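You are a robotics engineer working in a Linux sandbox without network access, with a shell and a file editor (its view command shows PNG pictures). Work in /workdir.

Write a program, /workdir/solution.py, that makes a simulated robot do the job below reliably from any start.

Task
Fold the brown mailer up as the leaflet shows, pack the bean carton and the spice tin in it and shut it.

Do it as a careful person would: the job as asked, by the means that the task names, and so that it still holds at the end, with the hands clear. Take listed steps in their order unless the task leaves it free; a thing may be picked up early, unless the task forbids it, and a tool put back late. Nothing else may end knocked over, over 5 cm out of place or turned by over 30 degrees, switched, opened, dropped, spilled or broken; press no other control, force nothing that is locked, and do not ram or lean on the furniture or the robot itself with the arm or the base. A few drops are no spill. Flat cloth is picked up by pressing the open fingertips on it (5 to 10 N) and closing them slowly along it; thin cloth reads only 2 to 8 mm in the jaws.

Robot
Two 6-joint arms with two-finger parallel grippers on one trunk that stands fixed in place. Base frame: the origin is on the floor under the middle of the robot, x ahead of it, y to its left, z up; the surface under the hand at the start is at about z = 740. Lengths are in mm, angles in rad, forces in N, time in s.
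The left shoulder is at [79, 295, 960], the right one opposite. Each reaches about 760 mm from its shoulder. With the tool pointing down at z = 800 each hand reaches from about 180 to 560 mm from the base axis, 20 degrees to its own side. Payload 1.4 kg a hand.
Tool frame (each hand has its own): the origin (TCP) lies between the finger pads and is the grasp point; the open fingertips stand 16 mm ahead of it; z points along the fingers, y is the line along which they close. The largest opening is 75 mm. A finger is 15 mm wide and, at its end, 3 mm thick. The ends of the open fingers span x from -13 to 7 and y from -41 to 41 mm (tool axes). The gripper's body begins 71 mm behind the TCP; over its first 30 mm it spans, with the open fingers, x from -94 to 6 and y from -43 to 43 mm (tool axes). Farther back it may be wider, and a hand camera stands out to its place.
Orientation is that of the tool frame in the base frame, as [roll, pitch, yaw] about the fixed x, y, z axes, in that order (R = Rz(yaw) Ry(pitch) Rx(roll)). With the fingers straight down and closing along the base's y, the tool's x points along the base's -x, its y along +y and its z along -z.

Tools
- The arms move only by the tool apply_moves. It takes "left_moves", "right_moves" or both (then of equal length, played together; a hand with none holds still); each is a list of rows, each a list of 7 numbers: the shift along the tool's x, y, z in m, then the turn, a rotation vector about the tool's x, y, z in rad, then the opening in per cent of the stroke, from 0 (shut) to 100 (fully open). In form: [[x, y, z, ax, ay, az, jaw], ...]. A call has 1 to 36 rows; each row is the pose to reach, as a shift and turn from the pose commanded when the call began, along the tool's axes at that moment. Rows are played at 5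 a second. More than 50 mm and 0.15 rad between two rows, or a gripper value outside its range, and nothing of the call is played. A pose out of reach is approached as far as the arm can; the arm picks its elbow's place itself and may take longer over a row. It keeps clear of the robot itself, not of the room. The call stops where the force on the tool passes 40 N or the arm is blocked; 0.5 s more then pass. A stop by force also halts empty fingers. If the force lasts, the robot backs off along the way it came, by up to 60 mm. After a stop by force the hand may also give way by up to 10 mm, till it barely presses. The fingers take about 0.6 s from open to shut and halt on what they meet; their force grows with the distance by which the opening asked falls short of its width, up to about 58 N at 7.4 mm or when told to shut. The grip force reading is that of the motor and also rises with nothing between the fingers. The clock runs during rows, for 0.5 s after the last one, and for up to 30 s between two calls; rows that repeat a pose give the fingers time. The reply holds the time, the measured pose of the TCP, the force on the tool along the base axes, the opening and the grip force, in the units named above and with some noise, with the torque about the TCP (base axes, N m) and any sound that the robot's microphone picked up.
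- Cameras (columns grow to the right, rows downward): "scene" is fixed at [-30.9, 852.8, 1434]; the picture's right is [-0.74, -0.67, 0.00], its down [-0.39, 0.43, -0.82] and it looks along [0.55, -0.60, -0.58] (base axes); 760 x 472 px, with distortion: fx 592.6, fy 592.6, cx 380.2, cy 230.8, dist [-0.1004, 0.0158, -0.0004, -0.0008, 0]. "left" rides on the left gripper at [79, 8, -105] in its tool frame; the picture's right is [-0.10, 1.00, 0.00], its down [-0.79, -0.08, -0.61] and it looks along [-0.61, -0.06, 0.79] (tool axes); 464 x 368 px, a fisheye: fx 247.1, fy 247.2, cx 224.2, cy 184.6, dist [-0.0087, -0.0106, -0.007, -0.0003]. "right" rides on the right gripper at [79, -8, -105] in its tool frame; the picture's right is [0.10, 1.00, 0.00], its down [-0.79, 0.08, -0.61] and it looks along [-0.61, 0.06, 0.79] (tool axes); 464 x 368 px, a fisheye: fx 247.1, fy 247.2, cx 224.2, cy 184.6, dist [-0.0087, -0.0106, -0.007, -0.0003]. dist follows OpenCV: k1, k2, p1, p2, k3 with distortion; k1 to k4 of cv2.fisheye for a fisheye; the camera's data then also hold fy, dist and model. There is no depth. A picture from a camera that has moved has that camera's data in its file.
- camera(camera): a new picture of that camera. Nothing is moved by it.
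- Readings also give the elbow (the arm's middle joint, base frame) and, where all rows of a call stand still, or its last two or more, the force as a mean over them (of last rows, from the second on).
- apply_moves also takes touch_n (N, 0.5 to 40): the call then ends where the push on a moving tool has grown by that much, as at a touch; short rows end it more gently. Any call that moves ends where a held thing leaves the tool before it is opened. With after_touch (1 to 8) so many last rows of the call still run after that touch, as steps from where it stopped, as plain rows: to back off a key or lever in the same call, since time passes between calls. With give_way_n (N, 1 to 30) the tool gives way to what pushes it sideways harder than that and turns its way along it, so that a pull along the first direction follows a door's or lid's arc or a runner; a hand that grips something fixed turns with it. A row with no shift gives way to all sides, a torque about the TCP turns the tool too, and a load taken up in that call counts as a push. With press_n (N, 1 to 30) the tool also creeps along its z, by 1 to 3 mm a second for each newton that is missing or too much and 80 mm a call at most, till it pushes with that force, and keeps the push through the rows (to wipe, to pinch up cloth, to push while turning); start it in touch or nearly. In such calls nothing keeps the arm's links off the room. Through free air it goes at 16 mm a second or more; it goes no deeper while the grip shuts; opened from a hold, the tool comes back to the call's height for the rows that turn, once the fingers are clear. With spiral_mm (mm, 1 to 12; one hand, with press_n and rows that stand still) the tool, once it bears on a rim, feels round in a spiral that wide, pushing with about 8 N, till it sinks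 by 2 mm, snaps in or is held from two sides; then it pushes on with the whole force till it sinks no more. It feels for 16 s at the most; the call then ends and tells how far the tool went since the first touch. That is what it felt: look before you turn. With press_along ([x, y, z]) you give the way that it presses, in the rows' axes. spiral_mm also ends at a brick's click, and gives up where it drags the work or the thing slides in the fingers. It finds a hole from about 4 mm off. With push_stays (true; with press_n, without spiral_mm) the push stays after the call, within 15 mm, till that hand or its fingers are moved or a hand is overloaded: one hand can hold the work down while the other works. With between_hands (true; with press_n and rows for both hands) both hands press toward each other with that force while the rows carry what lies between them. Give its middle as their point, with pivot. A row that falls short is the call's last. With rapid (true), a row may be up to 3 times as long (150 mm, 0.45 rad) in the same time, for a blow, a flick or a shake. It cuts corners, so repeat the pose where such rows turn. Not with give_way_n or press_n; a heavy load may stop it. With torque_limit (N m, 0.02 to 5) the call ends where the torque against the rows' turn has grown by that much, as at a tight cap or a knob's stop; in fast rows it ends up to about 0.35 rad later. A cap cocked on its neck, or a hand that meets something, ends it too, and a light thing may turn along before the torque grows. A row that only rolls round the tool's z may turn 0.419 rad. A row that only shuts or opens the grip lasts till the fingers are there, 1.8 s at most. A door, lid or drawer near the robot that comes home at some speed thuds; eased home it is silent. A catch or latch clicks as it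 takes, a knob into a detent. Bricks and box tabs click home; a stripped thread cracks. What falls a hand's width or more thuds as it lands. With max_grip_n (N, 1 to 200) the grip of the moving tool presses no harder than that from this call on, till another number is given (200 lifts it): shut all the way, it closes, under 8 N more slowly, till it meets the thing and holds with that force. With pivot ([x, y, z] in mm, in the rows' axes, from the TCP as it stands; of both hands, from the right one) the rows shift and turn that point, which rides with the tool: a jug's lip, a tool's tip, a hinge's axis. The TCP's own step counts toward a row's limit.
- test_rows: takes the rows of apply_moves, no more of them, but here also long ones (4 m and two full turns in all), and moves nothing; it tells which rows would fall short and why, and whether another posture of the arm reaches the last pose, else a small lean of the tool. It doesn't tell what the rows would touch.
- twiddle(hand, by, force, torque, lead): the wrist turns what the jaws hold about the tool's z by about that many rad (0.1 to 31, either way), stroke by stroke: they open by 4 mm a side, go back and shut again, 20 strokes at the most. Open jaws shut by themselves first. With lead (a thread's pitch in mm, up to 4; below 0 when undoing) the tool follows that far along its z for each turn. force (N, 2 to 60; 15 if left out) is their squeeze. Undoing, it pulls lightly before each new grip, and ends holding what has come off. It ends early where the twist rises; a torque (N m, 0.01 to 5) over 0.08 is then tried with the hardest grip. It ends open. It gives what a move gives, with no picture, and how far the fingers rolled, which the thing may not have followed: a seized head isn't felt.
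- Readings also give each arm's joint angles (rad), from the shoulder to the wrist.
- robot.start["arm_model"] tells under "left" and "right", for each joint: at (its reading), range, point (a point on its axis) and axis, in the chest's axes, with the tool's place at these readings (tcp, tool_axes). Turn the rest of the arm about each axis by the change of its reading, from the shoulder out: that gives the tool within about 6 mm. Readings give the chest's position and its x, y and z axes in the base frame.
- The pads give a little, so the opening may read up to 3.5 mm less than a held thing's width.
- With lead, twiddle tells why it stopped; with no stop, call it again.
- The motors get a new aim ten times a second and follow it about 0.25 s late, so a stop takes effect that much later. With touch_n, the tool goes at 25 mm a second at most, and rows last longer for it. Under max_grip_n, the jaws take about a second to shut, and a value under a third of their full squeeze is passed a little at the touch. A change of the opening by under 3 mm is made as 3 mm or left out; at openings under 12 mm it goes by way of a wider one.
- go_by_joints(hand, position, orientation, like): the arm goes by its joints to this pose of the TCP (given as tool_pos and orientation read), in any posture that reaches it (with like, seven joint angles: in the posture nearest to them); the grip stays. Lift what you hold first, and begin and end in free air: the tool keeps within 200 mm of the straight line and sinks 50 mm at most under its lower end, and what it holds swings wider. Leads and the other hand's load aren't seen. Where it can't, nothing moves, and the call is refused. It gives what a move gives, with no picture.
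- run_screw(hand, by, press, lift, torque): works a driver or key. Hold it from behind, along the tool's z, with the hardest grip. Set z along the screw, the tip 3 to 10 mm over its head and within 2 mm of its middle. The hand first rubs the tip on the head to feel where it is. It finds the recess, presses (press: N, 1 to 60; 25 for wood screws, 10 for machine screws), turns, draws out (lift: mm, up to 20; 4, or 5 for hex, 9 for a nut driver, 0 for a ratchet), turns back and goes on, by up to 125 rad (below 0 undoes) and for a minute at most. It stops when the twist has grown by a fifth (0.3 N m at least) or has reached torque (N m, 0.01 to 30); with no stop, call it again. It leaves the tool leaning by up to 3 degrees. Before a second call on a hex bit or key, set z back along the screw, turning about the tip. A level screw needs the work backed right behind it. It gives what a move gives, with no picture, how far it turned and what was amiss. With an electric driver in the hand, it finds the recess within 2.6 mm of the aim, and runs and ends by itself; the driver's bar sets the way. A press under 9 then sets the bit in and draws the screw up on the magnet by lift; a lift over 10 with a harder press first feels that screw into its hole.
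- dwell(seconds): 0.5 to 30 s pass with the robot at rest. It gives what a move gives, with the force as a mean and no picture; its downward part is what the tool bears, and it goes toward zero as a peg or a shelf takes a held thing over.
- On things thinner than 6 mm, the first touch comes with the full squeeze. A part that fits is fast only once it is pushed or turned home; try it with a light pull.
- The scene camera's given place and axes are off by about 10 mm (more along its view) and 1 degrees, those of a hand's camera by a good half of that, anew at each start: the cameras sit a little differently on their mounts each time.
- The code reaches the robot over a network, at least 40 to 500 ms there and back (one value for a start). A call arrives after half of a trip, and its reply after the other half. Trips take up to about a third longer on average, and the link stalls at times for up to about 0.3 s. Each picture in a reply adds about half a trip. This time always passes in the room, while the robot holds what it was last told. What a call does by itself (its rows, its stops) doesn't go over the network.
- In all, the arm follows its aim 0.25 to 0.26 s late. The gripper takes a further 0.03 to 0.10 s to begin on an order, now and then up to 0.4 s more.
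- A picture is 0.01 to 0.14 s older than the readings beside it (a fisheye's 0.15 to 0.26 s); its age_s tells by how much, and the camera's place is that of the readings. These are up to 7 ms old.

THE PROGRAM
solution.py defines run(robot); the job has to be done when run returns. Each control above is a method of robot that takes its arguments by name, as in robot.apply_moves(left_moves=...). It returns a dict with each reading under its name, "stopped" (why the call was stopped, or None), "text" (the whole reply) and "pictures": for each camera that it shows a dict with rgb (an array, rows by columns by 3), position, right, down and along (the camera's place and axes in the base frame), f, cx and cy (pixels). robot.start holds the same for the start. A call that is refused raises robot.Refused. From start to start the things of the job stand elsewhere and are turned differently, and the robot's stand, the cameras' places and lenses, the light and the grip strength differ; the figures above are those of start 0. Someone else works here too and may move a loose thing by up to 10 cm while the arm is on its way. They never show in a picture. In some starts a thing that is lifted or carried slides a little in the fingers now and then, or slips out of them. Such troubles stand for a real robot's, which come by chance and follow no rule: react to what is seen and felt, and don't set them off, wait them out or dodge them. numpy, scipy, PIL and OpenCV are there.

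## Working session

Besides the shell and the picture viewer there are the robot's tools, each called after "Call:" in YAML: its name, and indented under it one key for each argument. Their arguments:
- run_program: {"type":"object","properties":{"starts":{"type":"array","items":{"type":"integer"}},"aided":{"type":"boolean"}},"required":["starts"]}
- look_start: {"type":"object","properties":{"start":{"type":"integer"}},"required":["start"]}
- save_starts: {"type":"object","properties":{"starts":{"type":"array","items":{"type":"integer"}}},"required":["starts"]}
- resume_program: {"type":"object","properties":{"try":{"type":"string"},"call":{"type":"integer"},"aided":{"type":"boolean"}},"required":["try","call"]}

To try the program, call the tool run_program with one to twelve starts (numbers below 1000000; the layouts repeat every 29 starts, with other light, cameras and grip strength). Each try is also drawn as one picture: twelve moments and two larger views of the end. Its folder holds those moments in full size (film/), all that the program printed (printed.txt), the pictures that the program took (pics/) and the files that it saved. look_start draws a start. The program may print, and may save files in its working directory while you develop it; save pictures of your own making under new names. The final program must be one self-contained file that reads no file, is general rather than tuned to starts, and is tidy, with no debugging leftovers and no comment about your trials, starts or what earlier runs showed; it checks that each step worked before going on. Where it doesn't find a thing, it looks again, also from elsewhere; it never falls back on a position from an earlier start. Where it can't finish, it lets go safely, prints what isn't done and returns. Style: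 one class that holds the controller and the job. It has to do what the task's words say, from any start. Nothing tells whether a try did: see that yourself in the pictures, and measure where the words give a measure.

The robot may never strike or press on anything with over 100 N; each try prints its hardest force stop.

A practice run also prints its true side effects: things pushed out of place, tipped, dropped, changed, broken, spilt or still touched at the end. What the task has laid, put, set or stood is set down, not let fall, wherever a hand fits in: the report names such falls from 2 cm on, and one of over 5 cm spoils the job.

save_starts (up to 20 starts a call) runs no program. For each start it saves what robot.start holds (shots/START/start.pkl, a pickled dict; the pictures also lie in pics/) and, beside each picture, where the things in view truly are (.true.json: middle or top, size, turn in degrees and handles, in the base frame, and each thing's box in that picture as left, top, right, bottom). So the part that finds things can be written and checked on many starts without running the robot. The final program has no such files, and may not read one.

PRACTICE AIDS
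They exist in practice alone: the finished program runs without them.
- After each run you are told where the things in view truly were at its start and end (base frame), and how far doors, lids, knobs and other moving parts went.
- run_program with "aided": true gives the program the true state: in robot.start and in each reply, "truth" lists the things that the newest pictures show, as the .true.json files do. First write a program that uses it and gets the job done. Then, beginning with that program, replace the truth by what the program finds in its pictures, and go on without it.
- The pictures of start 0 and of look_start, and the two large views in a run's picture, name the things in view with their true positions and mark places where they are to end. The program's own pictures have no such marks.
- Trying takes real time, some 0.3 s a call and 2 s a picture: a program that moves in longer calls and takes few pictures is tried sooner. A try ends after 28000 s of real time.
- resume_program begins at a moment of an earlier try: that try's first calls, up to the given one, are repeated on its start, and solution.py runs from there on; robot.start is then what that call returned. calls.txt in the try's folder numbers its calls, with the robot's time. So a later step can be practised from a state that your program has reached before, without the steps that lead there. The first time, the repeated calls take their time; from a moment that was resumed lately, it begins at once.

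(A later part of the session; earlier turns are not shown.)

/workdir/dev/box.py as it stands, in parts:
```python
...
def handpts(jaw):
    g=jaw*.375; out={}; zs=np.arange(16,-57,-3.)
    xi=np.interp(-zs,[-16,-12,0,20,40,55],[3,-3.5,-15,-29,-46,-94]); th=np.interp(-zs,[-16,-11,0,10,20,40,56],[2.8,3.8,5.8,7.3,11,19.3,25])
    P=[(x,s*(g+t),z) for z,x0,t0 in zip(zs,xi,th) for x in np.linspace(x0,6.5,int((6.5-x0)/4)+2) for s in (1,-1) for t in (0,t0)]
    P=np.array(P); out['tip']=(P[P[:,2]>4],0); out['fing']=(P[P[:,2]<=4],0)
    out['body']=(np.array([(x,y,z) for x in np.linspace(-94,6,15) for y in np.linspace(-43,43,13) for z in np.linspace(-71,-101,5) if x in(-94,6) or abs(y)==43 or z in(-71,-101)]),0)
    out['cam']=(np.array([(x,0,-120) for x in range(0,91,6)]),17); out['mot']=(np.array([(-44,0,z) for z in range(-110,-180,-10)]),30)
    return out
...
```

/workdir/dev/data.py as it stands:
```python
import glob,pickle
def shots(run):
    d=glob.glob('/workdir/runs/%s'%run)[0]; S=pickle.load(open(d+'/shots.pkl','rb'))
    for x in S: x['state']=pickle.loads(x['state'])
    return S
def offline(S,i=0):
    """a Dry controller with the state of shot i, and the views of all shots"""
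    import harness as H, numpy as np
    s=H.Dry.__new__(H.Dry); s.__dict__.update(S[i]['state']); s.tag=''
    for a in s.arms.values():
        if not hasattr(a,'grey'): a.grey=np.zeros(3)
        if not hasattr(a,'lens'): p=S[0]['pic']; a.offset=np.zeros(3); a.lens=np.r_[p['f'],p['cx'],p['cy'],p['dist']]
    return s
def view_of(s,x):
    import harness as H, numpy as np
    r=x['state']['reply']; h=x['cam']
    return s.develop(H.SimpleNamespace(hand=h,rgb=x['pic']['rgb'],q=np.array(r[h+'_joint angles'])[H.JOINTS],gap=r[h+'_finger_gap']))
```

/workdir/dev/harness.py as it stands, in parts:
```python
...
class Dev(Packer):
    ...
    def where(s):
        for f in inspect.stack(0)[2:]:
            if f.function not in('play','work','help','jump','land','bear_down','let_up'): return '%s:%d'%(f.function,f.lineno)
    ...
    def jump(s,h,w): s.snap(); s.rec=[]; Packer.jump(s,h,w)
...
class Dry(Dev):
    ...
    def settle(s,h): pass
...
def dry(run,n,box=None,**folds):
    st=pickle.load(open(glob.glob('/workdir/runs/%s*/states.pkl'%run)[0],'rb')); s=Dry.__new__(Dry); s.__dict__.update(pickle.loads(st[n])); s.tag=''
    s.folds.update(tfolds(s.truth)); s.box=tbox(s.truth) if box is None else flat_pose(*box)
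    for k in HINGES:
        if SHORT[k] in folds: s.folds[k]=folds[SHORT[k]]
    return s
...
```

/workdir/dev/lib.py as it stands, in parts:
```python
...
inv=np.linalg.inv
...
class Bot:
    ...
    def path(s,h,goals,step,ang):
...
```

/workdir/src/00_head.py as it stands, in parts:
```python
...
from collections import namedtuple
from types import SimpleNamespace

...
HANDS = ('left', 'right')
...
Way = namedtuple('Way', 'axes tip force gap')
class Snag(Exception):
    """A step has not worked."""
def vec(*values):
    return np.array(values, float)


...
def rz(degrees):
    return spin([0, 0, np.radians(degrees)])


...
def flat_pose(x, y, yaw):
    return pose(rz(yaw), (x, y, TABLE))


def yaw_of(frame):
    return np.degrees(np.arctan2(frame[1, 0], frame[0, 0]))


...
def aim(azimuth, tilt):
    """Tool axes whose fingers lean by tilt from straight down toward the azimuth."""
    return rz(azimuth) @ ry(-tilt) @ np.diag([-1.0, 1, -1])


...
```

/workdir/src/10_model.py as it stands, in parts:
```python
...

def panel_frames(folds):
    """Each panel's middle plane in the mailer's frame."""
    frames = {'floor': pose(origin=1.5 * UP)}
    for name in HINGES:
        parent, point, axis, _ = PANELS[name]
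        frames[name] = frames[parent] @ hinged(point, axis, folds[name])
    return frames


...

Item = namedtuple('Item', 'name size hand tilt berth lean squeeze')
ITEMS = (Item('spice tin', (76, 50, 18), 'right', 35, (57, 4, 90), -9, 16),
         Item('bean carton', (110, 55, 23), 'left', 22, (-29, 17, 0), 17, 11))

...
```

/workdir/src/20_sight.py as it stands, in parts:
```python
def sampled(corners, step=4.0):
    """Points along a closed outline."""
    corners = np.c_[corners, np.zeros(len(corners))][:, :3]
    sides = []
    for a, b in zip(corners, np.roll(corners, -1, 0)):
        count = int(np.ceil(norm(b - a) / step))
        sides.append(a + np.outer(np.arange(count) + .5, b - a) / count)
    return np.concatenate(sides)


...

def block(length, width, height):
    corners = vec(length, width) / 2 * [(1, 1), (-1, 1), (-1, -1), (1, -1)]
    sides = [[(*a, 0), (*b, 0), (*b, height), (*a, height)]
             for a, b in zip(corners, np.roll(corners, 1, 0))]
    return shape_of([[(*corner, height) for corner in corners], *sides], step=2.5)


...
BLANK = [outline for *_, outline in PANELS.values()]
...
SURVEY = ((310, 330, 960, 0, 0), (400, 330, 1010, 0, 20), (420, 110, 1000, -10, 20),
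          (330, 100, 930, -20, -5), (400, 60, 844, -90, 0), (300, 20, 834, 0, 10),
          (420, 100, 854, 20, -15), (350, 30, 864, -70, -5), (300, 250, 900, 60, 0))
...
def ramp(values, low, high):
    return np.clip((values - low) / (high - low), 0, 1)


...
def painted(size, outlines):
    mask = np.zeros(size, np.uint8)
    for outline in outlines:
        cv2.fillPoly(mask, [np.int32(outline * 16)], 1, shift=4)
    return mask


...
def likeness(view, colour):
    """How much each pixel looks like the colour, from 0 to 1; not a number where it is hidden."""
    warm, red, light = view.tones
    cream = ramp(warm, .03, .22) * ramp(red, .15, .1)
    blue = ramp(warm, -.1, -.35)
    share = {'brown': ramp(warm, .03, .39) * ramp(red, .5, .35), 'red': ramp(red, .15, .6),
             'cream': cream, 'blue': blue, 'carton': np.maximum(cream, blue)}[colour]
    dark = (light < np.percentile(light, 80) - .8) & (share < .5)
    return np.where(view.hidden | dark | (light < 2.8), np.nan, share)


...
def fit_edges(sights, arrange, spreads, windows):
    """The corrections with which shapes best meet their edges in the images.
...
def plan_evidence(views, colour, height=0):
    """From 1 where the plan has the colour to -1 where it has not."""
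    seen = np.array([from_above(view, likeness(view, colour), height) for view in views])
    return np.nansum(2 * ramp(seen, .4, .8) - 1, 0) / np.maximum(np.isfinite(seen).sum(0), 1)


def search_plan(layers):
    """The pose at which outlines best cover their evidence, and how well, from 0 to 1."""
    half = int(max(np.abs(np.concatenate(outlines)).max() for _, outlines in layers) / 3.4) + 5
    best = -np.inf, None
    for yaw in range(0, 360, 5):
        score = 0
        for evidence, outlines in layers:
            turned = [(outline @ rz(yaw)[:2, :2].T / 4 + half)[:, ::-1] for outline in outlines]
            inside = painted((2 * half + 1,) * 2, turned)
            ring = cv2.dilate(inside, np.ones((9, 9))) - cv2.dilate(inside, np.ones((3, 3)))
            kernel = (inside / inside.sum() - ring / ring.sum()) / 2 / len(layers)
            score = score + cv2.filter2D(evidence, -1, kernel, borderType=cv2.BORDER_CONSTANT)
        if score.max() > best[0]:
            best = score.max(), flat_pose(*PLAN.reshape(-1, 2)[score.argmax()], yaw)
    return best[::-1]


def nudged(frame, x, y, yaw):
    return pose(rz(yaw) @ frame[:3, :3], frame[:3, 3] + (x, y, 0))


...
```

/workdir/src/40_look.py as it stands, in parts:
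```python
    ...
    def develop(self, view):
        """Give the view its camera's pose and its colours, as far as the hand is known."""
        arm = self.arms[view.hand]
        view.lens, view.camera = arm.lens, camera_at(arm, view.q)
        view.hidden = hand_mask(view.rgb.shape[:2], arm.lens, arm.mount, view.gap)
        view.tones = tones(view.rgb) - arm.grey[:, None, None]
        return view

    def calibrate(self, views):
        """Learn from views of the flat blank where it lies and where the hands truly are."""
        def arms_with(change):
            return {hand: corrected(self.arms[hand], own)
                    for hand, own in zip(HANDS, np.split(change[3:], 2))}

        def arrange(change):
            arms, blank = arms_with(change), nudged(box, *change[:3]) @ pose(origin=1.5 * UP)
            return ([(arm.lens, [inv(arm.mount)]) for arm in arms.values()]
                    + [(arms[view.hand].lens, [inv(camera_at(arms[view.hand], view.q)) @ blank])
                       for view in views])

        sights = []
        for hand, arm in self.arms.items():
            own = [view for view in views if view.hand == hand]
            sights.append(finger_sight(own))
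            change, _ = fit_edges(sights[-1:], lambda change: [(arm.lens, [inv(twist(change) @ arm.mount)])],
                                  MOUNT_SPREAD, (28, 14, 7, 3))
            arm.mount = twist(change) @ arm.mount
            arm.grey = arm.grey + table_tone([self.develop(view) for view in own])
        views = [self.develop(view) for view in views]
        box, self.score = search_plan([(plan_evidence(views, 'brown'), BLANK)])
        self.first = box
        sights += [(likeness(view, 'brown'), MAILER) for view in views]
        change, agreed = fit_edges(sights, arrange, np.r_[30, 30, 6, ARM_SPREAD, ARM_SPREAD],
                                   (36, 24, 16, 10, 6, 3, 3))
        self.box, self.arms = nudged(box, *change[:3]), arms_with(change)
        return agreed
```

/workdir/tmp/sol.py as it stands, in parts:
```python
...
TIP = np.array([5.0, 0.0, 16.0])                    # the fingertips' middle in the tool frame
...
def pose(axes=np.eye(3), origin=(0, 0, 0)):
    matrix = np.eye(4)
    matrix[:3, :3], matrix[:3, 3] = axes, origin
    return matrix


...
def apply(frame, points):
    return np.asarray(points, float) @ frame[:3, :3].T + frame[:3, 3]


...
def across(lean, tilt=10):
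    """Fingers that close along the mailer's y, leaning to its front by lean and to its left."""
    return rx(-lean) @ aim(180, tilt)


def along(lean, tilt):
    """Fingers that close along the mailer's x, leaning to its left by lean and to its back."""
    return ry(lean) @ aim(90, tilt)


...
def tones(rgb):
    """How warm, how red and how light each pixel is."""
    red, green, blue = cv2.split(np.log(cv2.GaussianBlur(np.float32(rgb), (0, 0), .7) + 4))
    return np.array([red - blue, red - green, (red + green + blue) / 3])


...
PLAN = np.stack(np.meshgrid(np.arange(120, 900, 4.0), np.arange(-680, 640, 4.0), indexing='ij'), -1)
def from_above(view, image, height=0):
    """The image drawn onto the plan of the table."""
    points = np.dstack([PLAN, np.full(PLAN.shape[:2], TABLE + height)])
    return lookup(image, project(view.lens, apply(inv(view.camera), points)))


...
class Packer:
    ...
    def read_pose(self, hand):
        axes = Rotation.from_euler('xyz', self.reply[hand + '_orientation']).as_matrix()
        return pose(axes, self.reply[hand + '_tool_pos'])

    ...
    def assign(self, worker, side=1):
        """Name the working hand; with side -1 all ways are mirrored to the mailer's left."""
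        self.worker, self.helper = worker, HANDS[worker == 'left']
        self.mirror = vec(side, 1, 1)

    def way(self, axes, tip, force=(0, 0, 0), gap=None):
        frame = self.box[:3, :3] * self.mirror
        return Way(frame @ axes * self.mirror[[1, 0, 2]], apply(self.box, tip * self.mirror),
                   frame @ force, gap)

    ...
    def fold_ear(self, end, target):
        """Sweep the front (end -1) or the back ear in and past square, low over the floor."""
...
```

View /workdir/tmp/m.png

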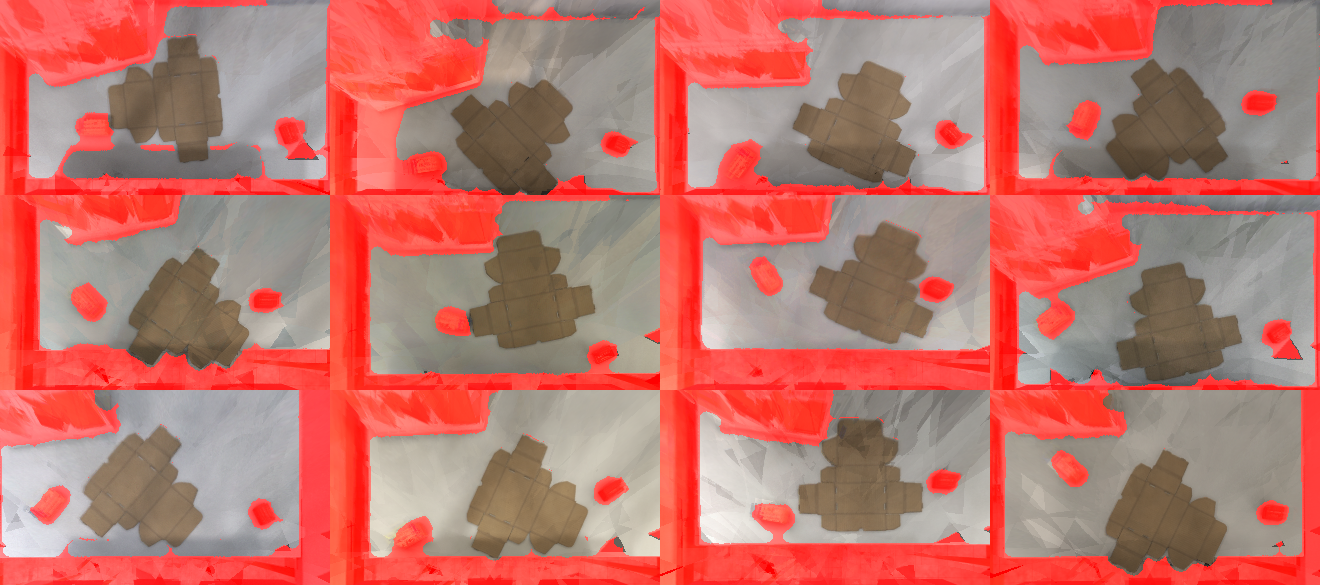

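```bash
cd /workdir/tmp; cat > v12.py <<'E'
import sys,time,warnings; sys.path.insert(0,'/workdir/dev'); warnings.simplefilter('ignore')
from harness import *
from data import *
ims=[]
def cells(points): return (np.asarray(points)[...,:2]-PLAN[0,0])[...,::-1]/4
def disc(r): return cv2.getStructuringElement(cv2.MORPH_ELLIPSE,(2*(r//4)+1,)*2)
for st in map(int,sys.argv[1:]):
    S=shots('105_start%d'%st); s=offline(S); s.arms,s.box=pickle.load(open('cal%d.pkl'%st,'rb')); V=[view_of(s,x) for x in S]
    L=[from_above(v,np.where(v.hidden,np.nan,v.tones[2])) for v in V]
    G=np.ma.masked_invalid([np.hypot(*np.gradient(l)) for l in L])
    rough=np.ma.median(G,0).filled(1)
    # fine texture, per view, in the image
    F=[]
    for v in V:
        l=np.float32(v.tones[2]); f=np.abs(l-cv2.GaussianBlur(l,(0,0),2.5)); F.append(from_above(v,np.where(v.hidden,np.nan,f)))
    F=np.ma.masked_invalid(F); fine=np.ma.median(F,0).filled(1)
    g=lambda a,k:np.clip(a*k,0,255)
    ims.append(cv2.applyColorMap(np.vstack([g(rough,2000)[::-1,::-1],g(fine,5000)[::-1,::-1]]).astype(np.uint8),cv2.COLORMAP_JET))
cv2.imwrite('m.png',np.vstack([np.hstack(ims[i:i+4]) for i in range(0,len(ims),4)]))
E
python3 v12.py 1 4 34 21 24 26 27 15
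```

```text
(no output)
```

View /workdir/tmp/m.png

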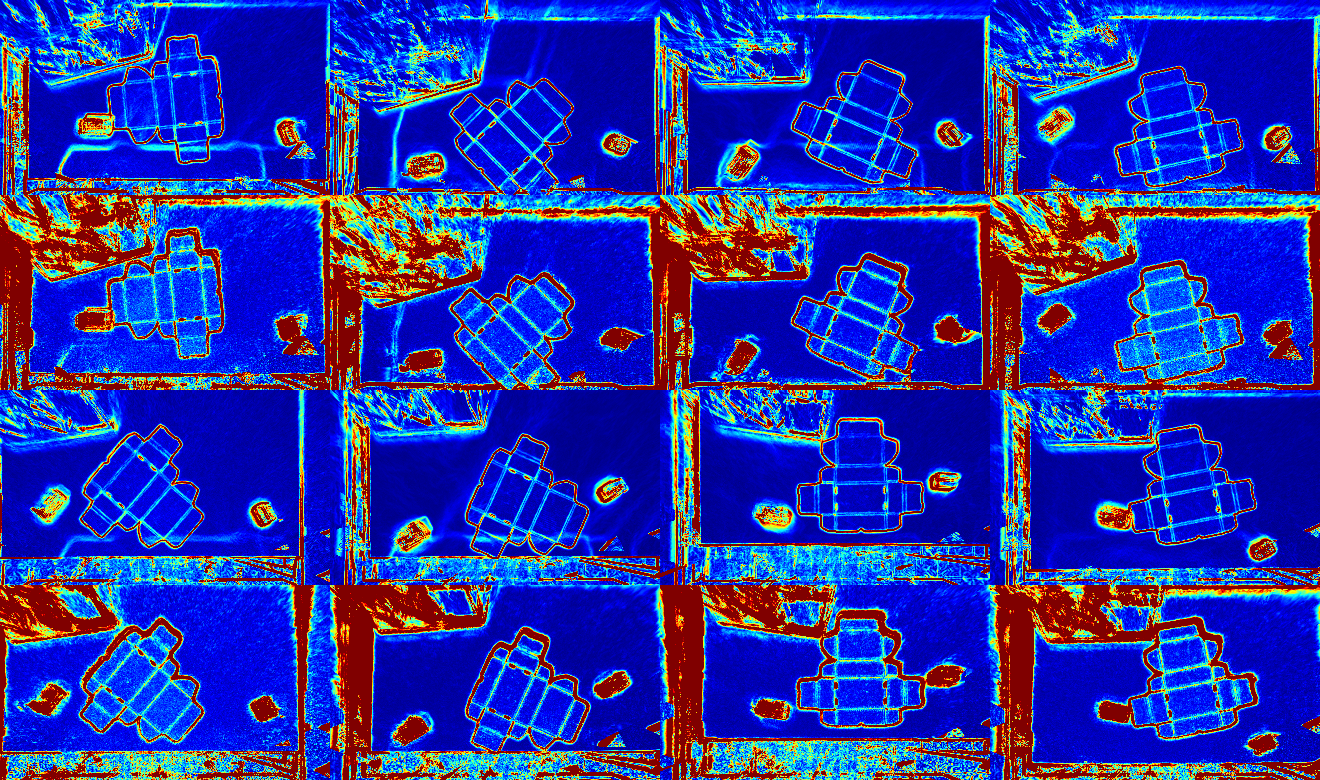

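```bash
cd /workdir/tmp; cat > k9.py <<'E'
import sys; sys.path.insert(0,'/workdir/dev')
from harness import *
def foot(s,fn):
    P=[]
    oc=s.command
    def cmd(arm,way):
        r=oc(arm,way)
        if arm is s.arms[s.worker]:
            G=inv(s.box)@pose(way.axes,way.tip-way.axes@TIP+arm.shift)
            for k,(Q,rad) in BX.handpts((way.gap or 0)/.75).items():
                W=apply(G,Q)*s.mirror; P.append(W[W[:,2]-rad<32])
        return r
    s.command=cmd; s.clear=False; fn(); s.command=oc
    P=np.concatenate(P); h=cv2.approxPolyDP(cv2.convexHull(np.float32(P[:,:2])),5,True)[:,0]; return h.round()
s=dry('090',278,box=(428,0,-90)); s.rec=[]; s.pinned=None
for a in s.arms.values(): a.offset=np.zeros(3)
s.assign('right'); s.jump('right',s.way(along(0,25),(240,0,100)))
print('roll',foot(s,s.roll_side).tolist())
print('ear',foot(s,lambda:s.fold_ear(1,155)).tolist(),foot(s,lambda:s.fold_ear(-1,155)).tolist())
s=dry('084',101,box=(385,-40,-180)); s.rec=[]; s.pinned=None; s.assign('right'); s.press_wall=lambda *a:0; s.jump('right',s.way(across(0),(0,320,70)))
print('back',foot(s,s.raise_back).tolist())
s.assign('left'); s.folds['front']=8; s.jump('left',s.way(across(0),(0,-150,70)))
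print('front',foot(s,s.raise_front).tolist())
E
python3 k9.py; cd ..; sed -n 1,60p runs/093*/trace.txt | cut -c1-170
```

```text
roll [[385.0, 38.0], [347.0, 45.0], [78.0, 31.0], [70.0, -11.0], [100.0, -129.0], [374.0, -58.0], [385.0, -32.0]]
ear [[331.0, 87.0], [314.0, 110.0], [150.0, 115.0], [60.0, 41.0], [99.0, 1.0], [226.0, -13.0], [267.0, 6.0]] [[226.0, -122.0], [217.0, -92.0], [145.0, 2.0], [91.0, -11.0], [61.0, -38.0], [138.0, -112.0], [176.0, -122.0]]
back [[-47.0, 457.0], [-10.0, 132.0], [1.0, 109.0], [139.0, 331.0], [139.0, 397.0], [18.0, 457.0]]
front [[32.0, -125.0], [20.0, -119.0], [3.0, -128.0], [3.0, -152.0], [31.0, -154.0]]
[279] roll_side:612 l(221 -14 3.3) F(2 1 -2) | 422 -3 741 -90 outerL=5
[280] roll_side:613 l(120 -12 86.0) F(2 -3 1) g57.8/0 | innerL=7 topL=26 fearL=85 outerL=75 front=76 bearL=86 back=78
[281] roll_side:614 l(86 -13 69.8) F(0 1 1) g55.1/1 | innerL=13 topL=60 fearL=94 outerL=89 bearL=92
[282] roll_side:615 l(84 -11 55.4) F(1 -2 5) g49.0/0 | innerL=65 topL=52 fearL=98 outerL=92 bearL=97
  [283] ['stopped in row 7 (left hand): the held thing left the tool; the commanded pose is now the measured one']
[283] roll_side:616 l(85 -6 30.2) F(1 -2 6) g37.2/6 | innerL=106 topL=40 fearL=89 outerL=89 bearL=89
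[284] roll_side:617 l(88 -5 29.3) F(-0 -4 12) g30.0/21 | 423 -3 741 -90 innerL=112 front=78
[285] roll_side:619 l(91 -5 29.3) F(-4 -3 10) g26.6/22 | topL=42
     ! r body-fearR 4@[ 43 -17  2.]
[286] roll_side:620 l(94 -5 28.7) F(-1 -3 9) g19.4/38 | innerL=117 topL=48 back=80
[287] roll_side:621 l(94 17 19.4) F(-0 -8 11) g16.7/18 | 432 -4 741 -95 topL=55 front=80
  [288] ['stopped in row 2 (left hand): the held thing left the tool; the commanded pose is now the measured one']
  [289] ['stopped in row 2 (left hand): the held thing left the tool; the commanded pose is now the measured one']
[290] roll_side:622 l(97 21 19.7) F(-2 -2 2) g9.5/5 | 433 -4 741 -95 innerL=120 topL=59 front=82 back=82
     ! r body-fearR 2@[ 44 -23  2.]
[291] roll_side:624 l(97 21 18.8) F(1 -10 21) g9.5/5 | 434 -4 741 -95 
     ! l body-topL 3@[-102  4  18.] l body-innerL 3@[-102  4  18.]
[292] roll_side:624 l(97 25 17.9) F(4 -16 31) g9.9/6 | 435 -5 741 -96 innerL=112 topL=68
     ! l body-outerL 2@[-102  3  13.]
[293] roll_side:624 l(97 26 14.7) F(3 -15 32) g9.9/7 | 436 -5 741 -97 innerL=105 topL=75
     ! l body-fearL 2@[-103  0  9.] l body-outerL 0@[-103  0  9.]
  [294] ['heard: click, click']
[294] roll_side:624 l(97 28 13.1) F(4 -18 34) g10.3/8 | 437 -6 741 -97 innerL=98 topL=82 front=84 back=84
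     ! l body-front 0@[-103  -3  5.] l body-fearL 1@[-103  -3  7.] l body-outerL -1@[-103  -3  5.] r body-fearR 3@[ 44 -25  2.]
[295] roll_side:627 l(103 26 19.5) F(-1 1 -2) g36.1/0 | innerL=95 topL=84 front=87 back=88
[296] roll_side:628 l(97 -1 110.6) F(-1 -0 -2) g36.1/0 | 
[297] job:17 l(230 -10 129.3) F(-0 2 -0) g36.1/0 | 
[298] unpin:446 r(-46 -11 20.4) F(0 0 -2) | 
[299] free:11 r(-151 -42 138.6) F(1 3 0) | 
[299] rolled l(228 -54 128.8) F(1 2 0) g36.1/0 | 437 -6 741 -97 fearR=80 innerL=95 bearR=79 topL=84 fearL=90 outerL=90 front=88 bearL=90 back=88 lid=10
[302] hold:8 l(-43 -26 110.7) F(-1 -2 1) g36.1/0 | 
[303] pin:436 l(-45 -14 20.5) F(0 -1 1) | 
   land left 2.6 [-2.  2. 12.]
[308] pin:437 l(-45 -12 -0.4) F(-1 -1 19) | 
     ! l body-fearL 3@[-42 -14  2.] l body-topL -1@[-42 -14  2.] l body-innerL 0@[-42 -14  2.]
[309] pin:437 l(-45 -12 -0.4) F(-1 -2 19) | 
[310] pry:483 r(250 -14 23.9) F(1 -0 1) | 
   land right 3.3 [-6. -1. 12.]
[315] pry:485 r(243 -11 0.3) F(0 -2 0) | 
[316] pry:487 r(241 -10 -0.2) F(8 -5 13) | 
[317] pry:496 r(197 -9 89.4) F(2 -1 -2) | innerR=15 topR=30 outerR=20
[318] pry:498 r(251 -9 94.5) F(-2 3 -0) | innerR=-1 topR=10
[319] roll_side:612 r(222 -14 1.7) F(-0 1 2) | outerR=5
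[320] roll_side:613 r(121 -11 85.8) F(2 -2 2) g58.1/0 | innerR=7 topR=22 outerR=77 fearR=88 bearR=88
[321] roll_side:614 r(84 -11 72.2) F(-1 1 1) g55.5/1 | innerR=12 topR=56 outerR=90
[322] roll_side:615 r(85 -11 55.9) F(1 -2 3) g49.0/0 | topR=99 fearR=90 bearR=90
[323] roll_side:616 r(91 -10 22.3) F(-1 -0 3) g36.5/0 | innerR=57
[324] roll_side:617 r(90 -8 24.4) F(-1 1 0) g23.2/20 | innerR=70 topR=93
[325] roll_side:619 r(93 -8 24.8) F(-2 1 0) g18.6/19 | innerR=87 topR=81
[326] roll_side:620 r(94 -8 24.7) F(-0 -0 1) g16.7/11 | innerR=93 topR=77
[327] roll_side:621 r(95 15 17.8) F(-1 -5 5) g16.0/7 | 446 -6 741 -92 innerR=101 topR=72
  [328] ['stopped in row 2 (right hand): the held thing left the tool; the commanded pose is now the measured one']
[329] roll_side:622 r(97 21 18.9) F(-2 -2 1) g10.3/1 | 448 -6 741 -92 topR=80
     ! l body-outerL 1@[-43 -19  2.] l body-topL -0@[-43 -19  2.] l body-innerL 1@[-43 -19  2.]
  [330] ['heard: click, click']
[330] roll_side:624 r(97 23 16.7) F(1 -7 10) g10.3/1 | front=89 back=89
[331] roll_side:627 r(102 26 18.9) F(-0 -0 -1) g36.5/0 | innerR=99
[332] roll_side:628 r(96 -5 110.2) F(-1 -0 -1) g36.5/0 | 
[333] job:17 r(230 -11 128.7) F(-0 2 -0) g36.5/0 | 
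[334] unpin:446 l(-45 -11 18.7) F(-0 -0 -2) | 
```

```bash
cd /workdir; python3 - <<'E'
import re
def sub(f,a,b,n=1):
    t=open(f).read(); assert a in t,(f,a); open(f,'w').write(t.replace(a,b,n))
f='src/10_model.py'
sub(f,'''Item = namedtuple('Item', 'name size hand tilt berth lean squeeze')
ITEMS = (Item('spice tin', (76, 50, 18), 'right', 35, (57, 4, 90), -9, 16),
         Item('bean carton', (110, 55, 23), 'left', 22, (-29, 17, 0), 17, 11))''',
'''Item = namedtuple('Item', 'name colour size hand tilt berth lean squeeze')
ITEMS = (Item('spice tin', 'red', (76, 50, 18), 'right', 35, (58, 6, 90), -9, 16),
         Item('bean carton', 'cream', (110, 55, 23), 'left', 22, (-27, 17, 0), 17, 11))''')
sub(f,'''def panel_frames(folds):''','''NOTCH_PAIRS = [((first, side), (second, -side))[::order] for side in (1, -1) for order in (1, -1)
               for first, second in (('front ear', 'wing'), ('front ear', 'tuck'),
                                     ('front ear', 'back ear'), ('wing', 'wing'))]
BOWS = [vec(x, side * y) for x, y in ((0, 0), (0, 50), (-25, 100), (-40, 150)) for side in (-1, 1)]
WALL_ROOM = [(-47, -190), (60, -190), (140, 330), (140, 400), (20, 460), (-47, 460)]
SIDE_ROOM = [(226, -125), (385, -58), (385, 45), (320, 110)]    # what the hands sweep, low down


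def panel_frames(folds):''')
f='src/20_sight.py'
sub(f,'''def block(length, width, height):
    corners = vec(length, width) / 2 * [(1, 1), (-1, 1), (-1, -1), (1, -1)]
''','''def footprint(item):
    return vec(*item.size[:2]) / 2 * [(1, 1), (-1, 1), (-1, -1), (1, -1)]


def block(item):
    corners, height = footprint(item), item.size[2]
''')
t=open(f).read()
a=t.index("def search_plan"); b=t.index("def nudged")
t=t[:a]+'''def search_plan(evidence, outlines):
    """The pose at which the outlines best cover the evidence, and how well, from 0 to 1."""
    half = int(np.abs(np.concatenate(outlines)).max() / 3.4) + 5
    best = -np.inf, None
    for yaw in range(0, 360, 5):
        turned = [(outline @ rz(yaw)[:2, :2].T / 4 + half)[:, ::-1] for outline in outlines]
        inside = painted((2 * half + 1,) * 2, turned)
        ring = grown(inside, 16) - grown(inside, 4)
        kernel = (inside / inside.sum() - ring / ring.sum()) / 2
        score = cv2.filter2D(evidence, -1, kernel, borderType=cv2.BORDER_CONSTANT)
        if score.max() > best[0]:
            best = score.max(), flat_pose(*PLAN.reshape(-1, 2)[score.argmax()], yaw)
    return best[::-1]


def cells(points):
    return (np.asarray(points)[..., :2] - PLAN[0, 0])[..., ::-1] / 4


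def covered(frames, outlines):
    """The cells of the plan that the outlines cover in any of the frames."""
    return painted(PLAN.shape[:2], [cells(apply(frame, sampled(outline, np.inf)))
                                    for frame in frames for outline in outlines])


def depth_in(mask):
    """How far each cell of the plan lies inside the mask."""
    return 4 * cv2.distanceTransform(np.uint8(mask > 0), cv2.DIST_L2, 5)


def grown(mask, margin):
    return np.uint8(depth_in(mask == 0) <= margin)


def least(field, points):
    """The lowest value that a field over the plan has at the points."""
    return map_coordinates(field, cells(points).T[::-1], order=1, mode='nearest').min()


def bare_table(views, blank):
    """The cells of the plan that show the plain top on which the blank lies."""
    grain = []
    for view in views:
        light = np.float32(view.tones[2])
        fine = np.abs(light - cv2.GaussianBlur(light, (0, 0), 2.5))
        grain.append(from_above(view, np.where(view.hidden, np.nan, fine)))
    plain = np.ma.median(np.ma.masked_invalid(grain), 0).filled(1) < .03
    plain = cv2.medianBlur(np.uint8(plain), 5) | grown(blank, 18)
    labels = cv2.connectedComponents(grown(depth_in(plain) > 28, 28))[1]
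    return labels == np.bincount(labels[blank > 0]).argmax()


'''+t[b:]
t=t.replace("count = int(np.ceil(norm(b - a) / step))\n        sides.append(a + np.outer(np.arange(count) + .5, b - a) / count)","count = int(np.ceil(norm(b - a) / step))\n        sides.append(a + np.outer(np.arange(count) + .5, b - a) / count)")
t=t.replace("cells(apply(frame, sampled(outline, np.inf)))","cells(apply(frame, solid(outline)))")
t=t.replace('''def sampled(corners, step=4.0):
    """Points along a closed outline."""
    corners = np.c_[corners, np.zeros(len(corners))][:, :3]
''','''def solid(points):
    return np.c_[points, np.zeros(len(points))][:, :3]


def sampled(corners, step=4.0):
    """Points along a closed outline."""
    corners = solid(corners)
''')
t=t.replace('''    cream = ramp(warm, .03, .22) * ramp(red, .15, .1)
    blue = ramp(warm, -.1, -.35)
    share = {'brown': ramp(warm, .03, .39) * ramp(red, .5, .35), 'red': ramp(red, .15, .6),
             'cream': cream, 'blue': blue, 'carton': np.maximum(cream, blue)}[colour]''','''    share = {'brown': ramp(warm, .03, .39) * ramp(red, .5, .35), 'red': ramp(red, .15, .6),
             'cream': ramp(warm, .03, .22) * ramp(red, .15, .1) + ramp(warm, -.05, -.3)}[colour]''')
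open(f,'w').write(t)
f='src/40_look.py'
sub(f,"box, self.score = search_plan([(plan_evidence(views, 'brown'), BLANK)])\n        self.first = box\n","box, _ = search_plan(plan_evidence(views, 'brown'), BLANK)\n")
open(f,'a').write('''
    def look_around(self, hand, spots):
        """Views from spots that are given for the left hand."""
        side, views = 1 if hand == 'left' else -1, []
        for x, y, z, azimuth, tilt in spots:
            self.jump(hand, Way(aim(side * azimuth, tilt), vec(x, side * y, z), np.zeros(3), None))
            views.append(self.view(hand))
        self.stand_by(hand)
        return views

    def stand_by(self, hand):
        self.jump(hand, Way(aim(0, 0), vec(310, 330 if hand == 'left' else -330, 940), np.zeros(3), None))

    def survey(self):
        """Find the blank, the table's free top and the items."""
        self.stand_by('right')
        for _ in range(3):
            arms = deepcopy(self.arms)
            views = [view for hand in HANDS for view in self.look_around(hand, SURVEY)]
            if self.calibrate(views) > .6:
                break
            for hand in HANDS:
                self.arms[hand] = arms[hand]
                self.arms[hand].told = self.read_pose(hand)
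        else:
            raise Snag('the blank is not to be seen')
        for hand in HANDS:
            self.settle(hand)
        self.map_table([self.develop(view) for view in views])

    def map_table(self, views):
        blank = covered([self.box], BLANK)
        table = bare_table(views, blank)
        edge = PLAN[((table > grown(blank, 18)).mean(1) > .3).argmax(), 0, 0]
        self.table = depth_in(grown(table, 60) & (PLAN[..., 0] > edge))
        self.places = {item: self.locate(item, views) for item in ITEMS}
        for item, place in self.places.items():
            if place is not None:
                table = table | grown(covered([place], [footprint(item)]), 45)
        holes = cv2.connectedComponents(np.uint8(table == 0))[1]
        table = np.bincount(holes.ravel())[holes] < 1200
        table |= holes == 0
        self.table = depth_in(table & (PLAN[..., 0] > edge))
        self.room = depth_in(table | (PLAN[..., 0] < edge + 60))

    def locate(self, item, views):
        """Where the item lies on the table in these views, or None."""
        evidence = plan_evidence(views, item.colour, item.size[2] / 2)
        place, score = search_plan(np.where(self.table > 0, evidence, -1), [footprint(item)])
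        change, agreed = fit_edges(
            [(likeness(view, item.colour), block(item)) for view in views],
            lambda change: [(view.lens, [inv(view.camera) @ nudged(place, *change)]) for view in views],
            vec(10, 10, 10), (12, 8, 4, 3))
        self.last = score, agreed
        return nudged(place, *change) if score > .4 else None
''')
sub('src/00_head.py',"from types import","from copy import deepcopy\nfrom types import")
E
cd tmp; cat > v13.py <<'E'
import sys,time,warnings; sys.path.insert(0,'/workdir/dev')
from harness import *
from data import *
ims=[]
np.set_printoptions(precision=1,formatter={'float':lambda x:'%4.1f'%x})
for st in map(int,sys.argv[1:]):
    S=shots('105_start%d'%st); s=offline(S); s.arms,s.box=pickle.load(open('cal%d.pkl'%st,'rb')); V=[view_of(s,x) for x in S]
    T=S[-1]['truth']; t0=time.time(); s.map_table(V); o='%2d %.1fs'%(st,time.time()-t0)
    for it in ITEMS:
        P=s.locate(it,V); t=T[it.name]; o+=' | %.2f %.2f '%s.last+str(np.r_[P[:2,3]-t['centre'][:2],(yaw_of(P)-t['yaw']+90)%180-90])
        P=s.locate(it,[V[0 if it.hand=='left' else 9]]); o+=' %.2f %.2f '%s.last+(str(np.r_[P[:2,3]-t['centre'][:2],(yaw_of(P)-t['yaw']+90)%180-90]) if P is not None else '-')
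    print(o)
    warnings.simplefilter('ignore')
    R=np.nan_to_num(np.nanmedian([np.dstack([from_above(v,np.where(v.hidden,np.nan,v.rgb[...,c])) for c in (2,1,0)]) for v in V],0))
    R[s.table==0,2]=255; R[s.room==0,:2]*=.6
    ims.append(R[::-1,::-1].astype(np.uint8))
    pickle.dump(dict(arms=s.arms,box=s.box,table=s.table,room=s.room,places=list(s.places.values())),open('map%d.pkl'%st,'wb'))
cv2.imwrite('m.png',np.vstack([np.hstack(ims[i:i+4]) for i in range(0,len(ims),4)]))
E
python3 v13.py 1 4 34 7 42 15 17 21 24 26 27 16
```

```text
 1 2.1s | 0.83 0.56 [-1.3 -5.9 -1.0] 0.93 0.59 [-0.6 -6.3 -0.1] | 0.76 0.68 [-0.5 -2.5  0.4] 0.87 0.63 [-0.4 -2.9 -0.1]
 4 1.8s | 0.90 0.51 [-4.0 -1.4  0.5] 0.92 0.49 [-2.9 -1.4 -0.0] | 0.79 0.71 [ 0.1 -0.1 -0.5] 0.76 0.63 [-0.1  0.9 -0.5]
34 2.1s | 0.86 0.69 [-2.8  1.5  0.0] 0.94 0.67 [-2.1  0.9 -0.0] | 0.69 0.69 [-0.2  1.2 -0.4] 0.81 0.59 [-1.2  1.3 -0.6]
 7 2.2s | 0.83 0.54 [-0.8 -5.6  0.9] 0.38 0.67 - | 0.64 0.77 [-0.0 -1.7  0.4] 0.74 0.77 [-1.6  0.3  0.4]
42 1.5s | 0.84 0.55 [-0.7  0.3  1.9] 0.45 0.48 [-2.4 -0.1 -2.0] | 0.62 0.72 [-2.7  0.6  0.2] 0.74 0.84 [-2.8  0.3 -0.2]
15 2.0s | 0.86 0.50 [ 0.4  0.0 -0.4] 0.88 0.63 [ 0.7 -0.0 -0.2] | 0.71 0.63 [-1.4 -0.1  0.0] 0.78 0.87 [-2.7  0.8 -0.5]
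17 1.7s | 0.76 0.54 [ 0.5 -4.1 -0.7] 0.41 0.00 [-314.0 215.0 34.0] | 0.56 0.60 [-2.2 -4.1  0.1] 0.52 0.76 [-3.4 -2.1  1.6]
21 1.6s | 0.80 0.60 [-1.2  0.1 -1.1] 0.89 0.68 [-2.1  0.4 -0.9] | 0.56 0.74 [-1.9 -1.7 -0.3] 0.81 0.83 [-3.3 -1.4 -0.1]
24 1.6s | 0.85 0.59 [-2.7  2.1 -0.3] 0.92 0.47 [-3.5  1.2 -1.7] | 0.58 0.75 [-1.6  2.3 -0.2] 0.58 0.71 [-3.1  2.5 -0.7]
26 2.2s | 0.78 0.64 [-1.6  0.6 -0.3] 0.34 0.79 - | 0.60 0.61 [-3.1  1.0  0.4] 0.88 0.53 [-0.8  1.5  0.2]
27 1.6s | 0.86 0.58 [ 3.6  0.8  1.8] 0.29 0.00 - | 0.69 0.63 [-0.6 -1.3  0.6] 0.80 0.84 [-0.4 -0.9  0.1]
16 1.4s | 0.89 0.53 [ 0.0  1.4  0.9] 0.92 0.46 [ 0.9  0.2  1.2] | 0.57 0.57 [-4.9  0.4  0.4] 0.72 0.81 [-4.4  1.2  1.4]
```

View /workdir/tmp/m.png

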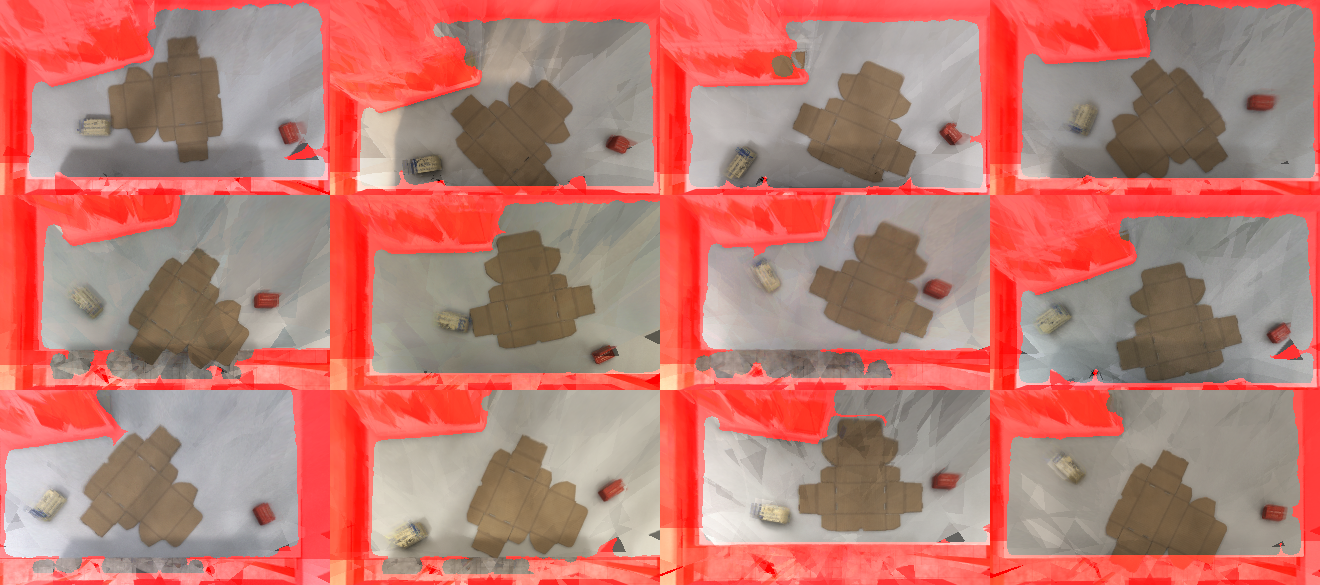

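```bash
cd /workdir/tmp; cat > v14.py <<'E'
import sys,time,warnings; sys.path.insert(0,'/workdir/dev')
from harness import *
from data import *
for st in map(int,sys.argv[1:]):
    S=shots('105_start%d'%st); s=offline(S); s.arms,s.box=pickle.load(open('cal%d.pkl'%st,'rb')); V=[view_of(s,x) for x in S]
    grain = []
    for view in V:
        light = np.float32(view.tones[2])
        fine = np.abs(light - cv2.GaussianBlur(light, (0, 0), 2.5))
        grain.append(from_above(view, np.where(view.hidden, np.nan, fine)))
    g=np.ma.median(np.ma.masked_invalid(grain), 0).filled(1)
    r=np.median(g[:55],1); i=np.flatnonzero(r>.03).max()
    print(st,PLAN[i,0,0],(r[i-4:i+5]*1000).round(),'max beyond',(r[i+3:].max()*1000).round())
E
python3 v14.py 1 4 34 7 42 15 17 21 24 26 27 16
```

```text
1 184.0 [32. 57. 80. 78. 53. 14.  8.  8.  8.] max beyond 10.0
4 144.0 [62. 79. 78. 84. 58. 23. 10.  8.  8.] max beyond 8.0
34 148.0 [90. 81. 73. 73. 40. 13.  7.  7.  7.] max beyond 8.0
7 184.0 [31. 44. 56. 64. 39. 16.  9.  9.  8.] max beyond 11.0
42 280.0 [21. 24. 39. 47. 37. 17. 10.  8.  7.] max beyond 8.0
15 184.0 [31. 41. 53. 53. 36. 10.  5.  4.  4.] max beyond 7.0
17 280.0 [18. 28. 47. 53. 44. 18.  6.  4.  4.] max beyond 5.0
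21 144.0 [ 63. 112. 114. 104.  48.  15.  12.  10.  10.] max beyond 11.0
24 232.0 [20. 23. 41. 45. 33.  8.  6.  6.  6.] max beyond 7.0
26 232.0 [22. 21. 36. 52. 45.  9.  3.  3.  3.] max beyond 9.0
27 284.0 [19. 32. 73. 72. 56.  9.  4.  3.  3.] max beyond 5.0
16 232.0 [22. 28. 39. 59. 46. 13.  6.  5.  5.] max beyond 6.0
```

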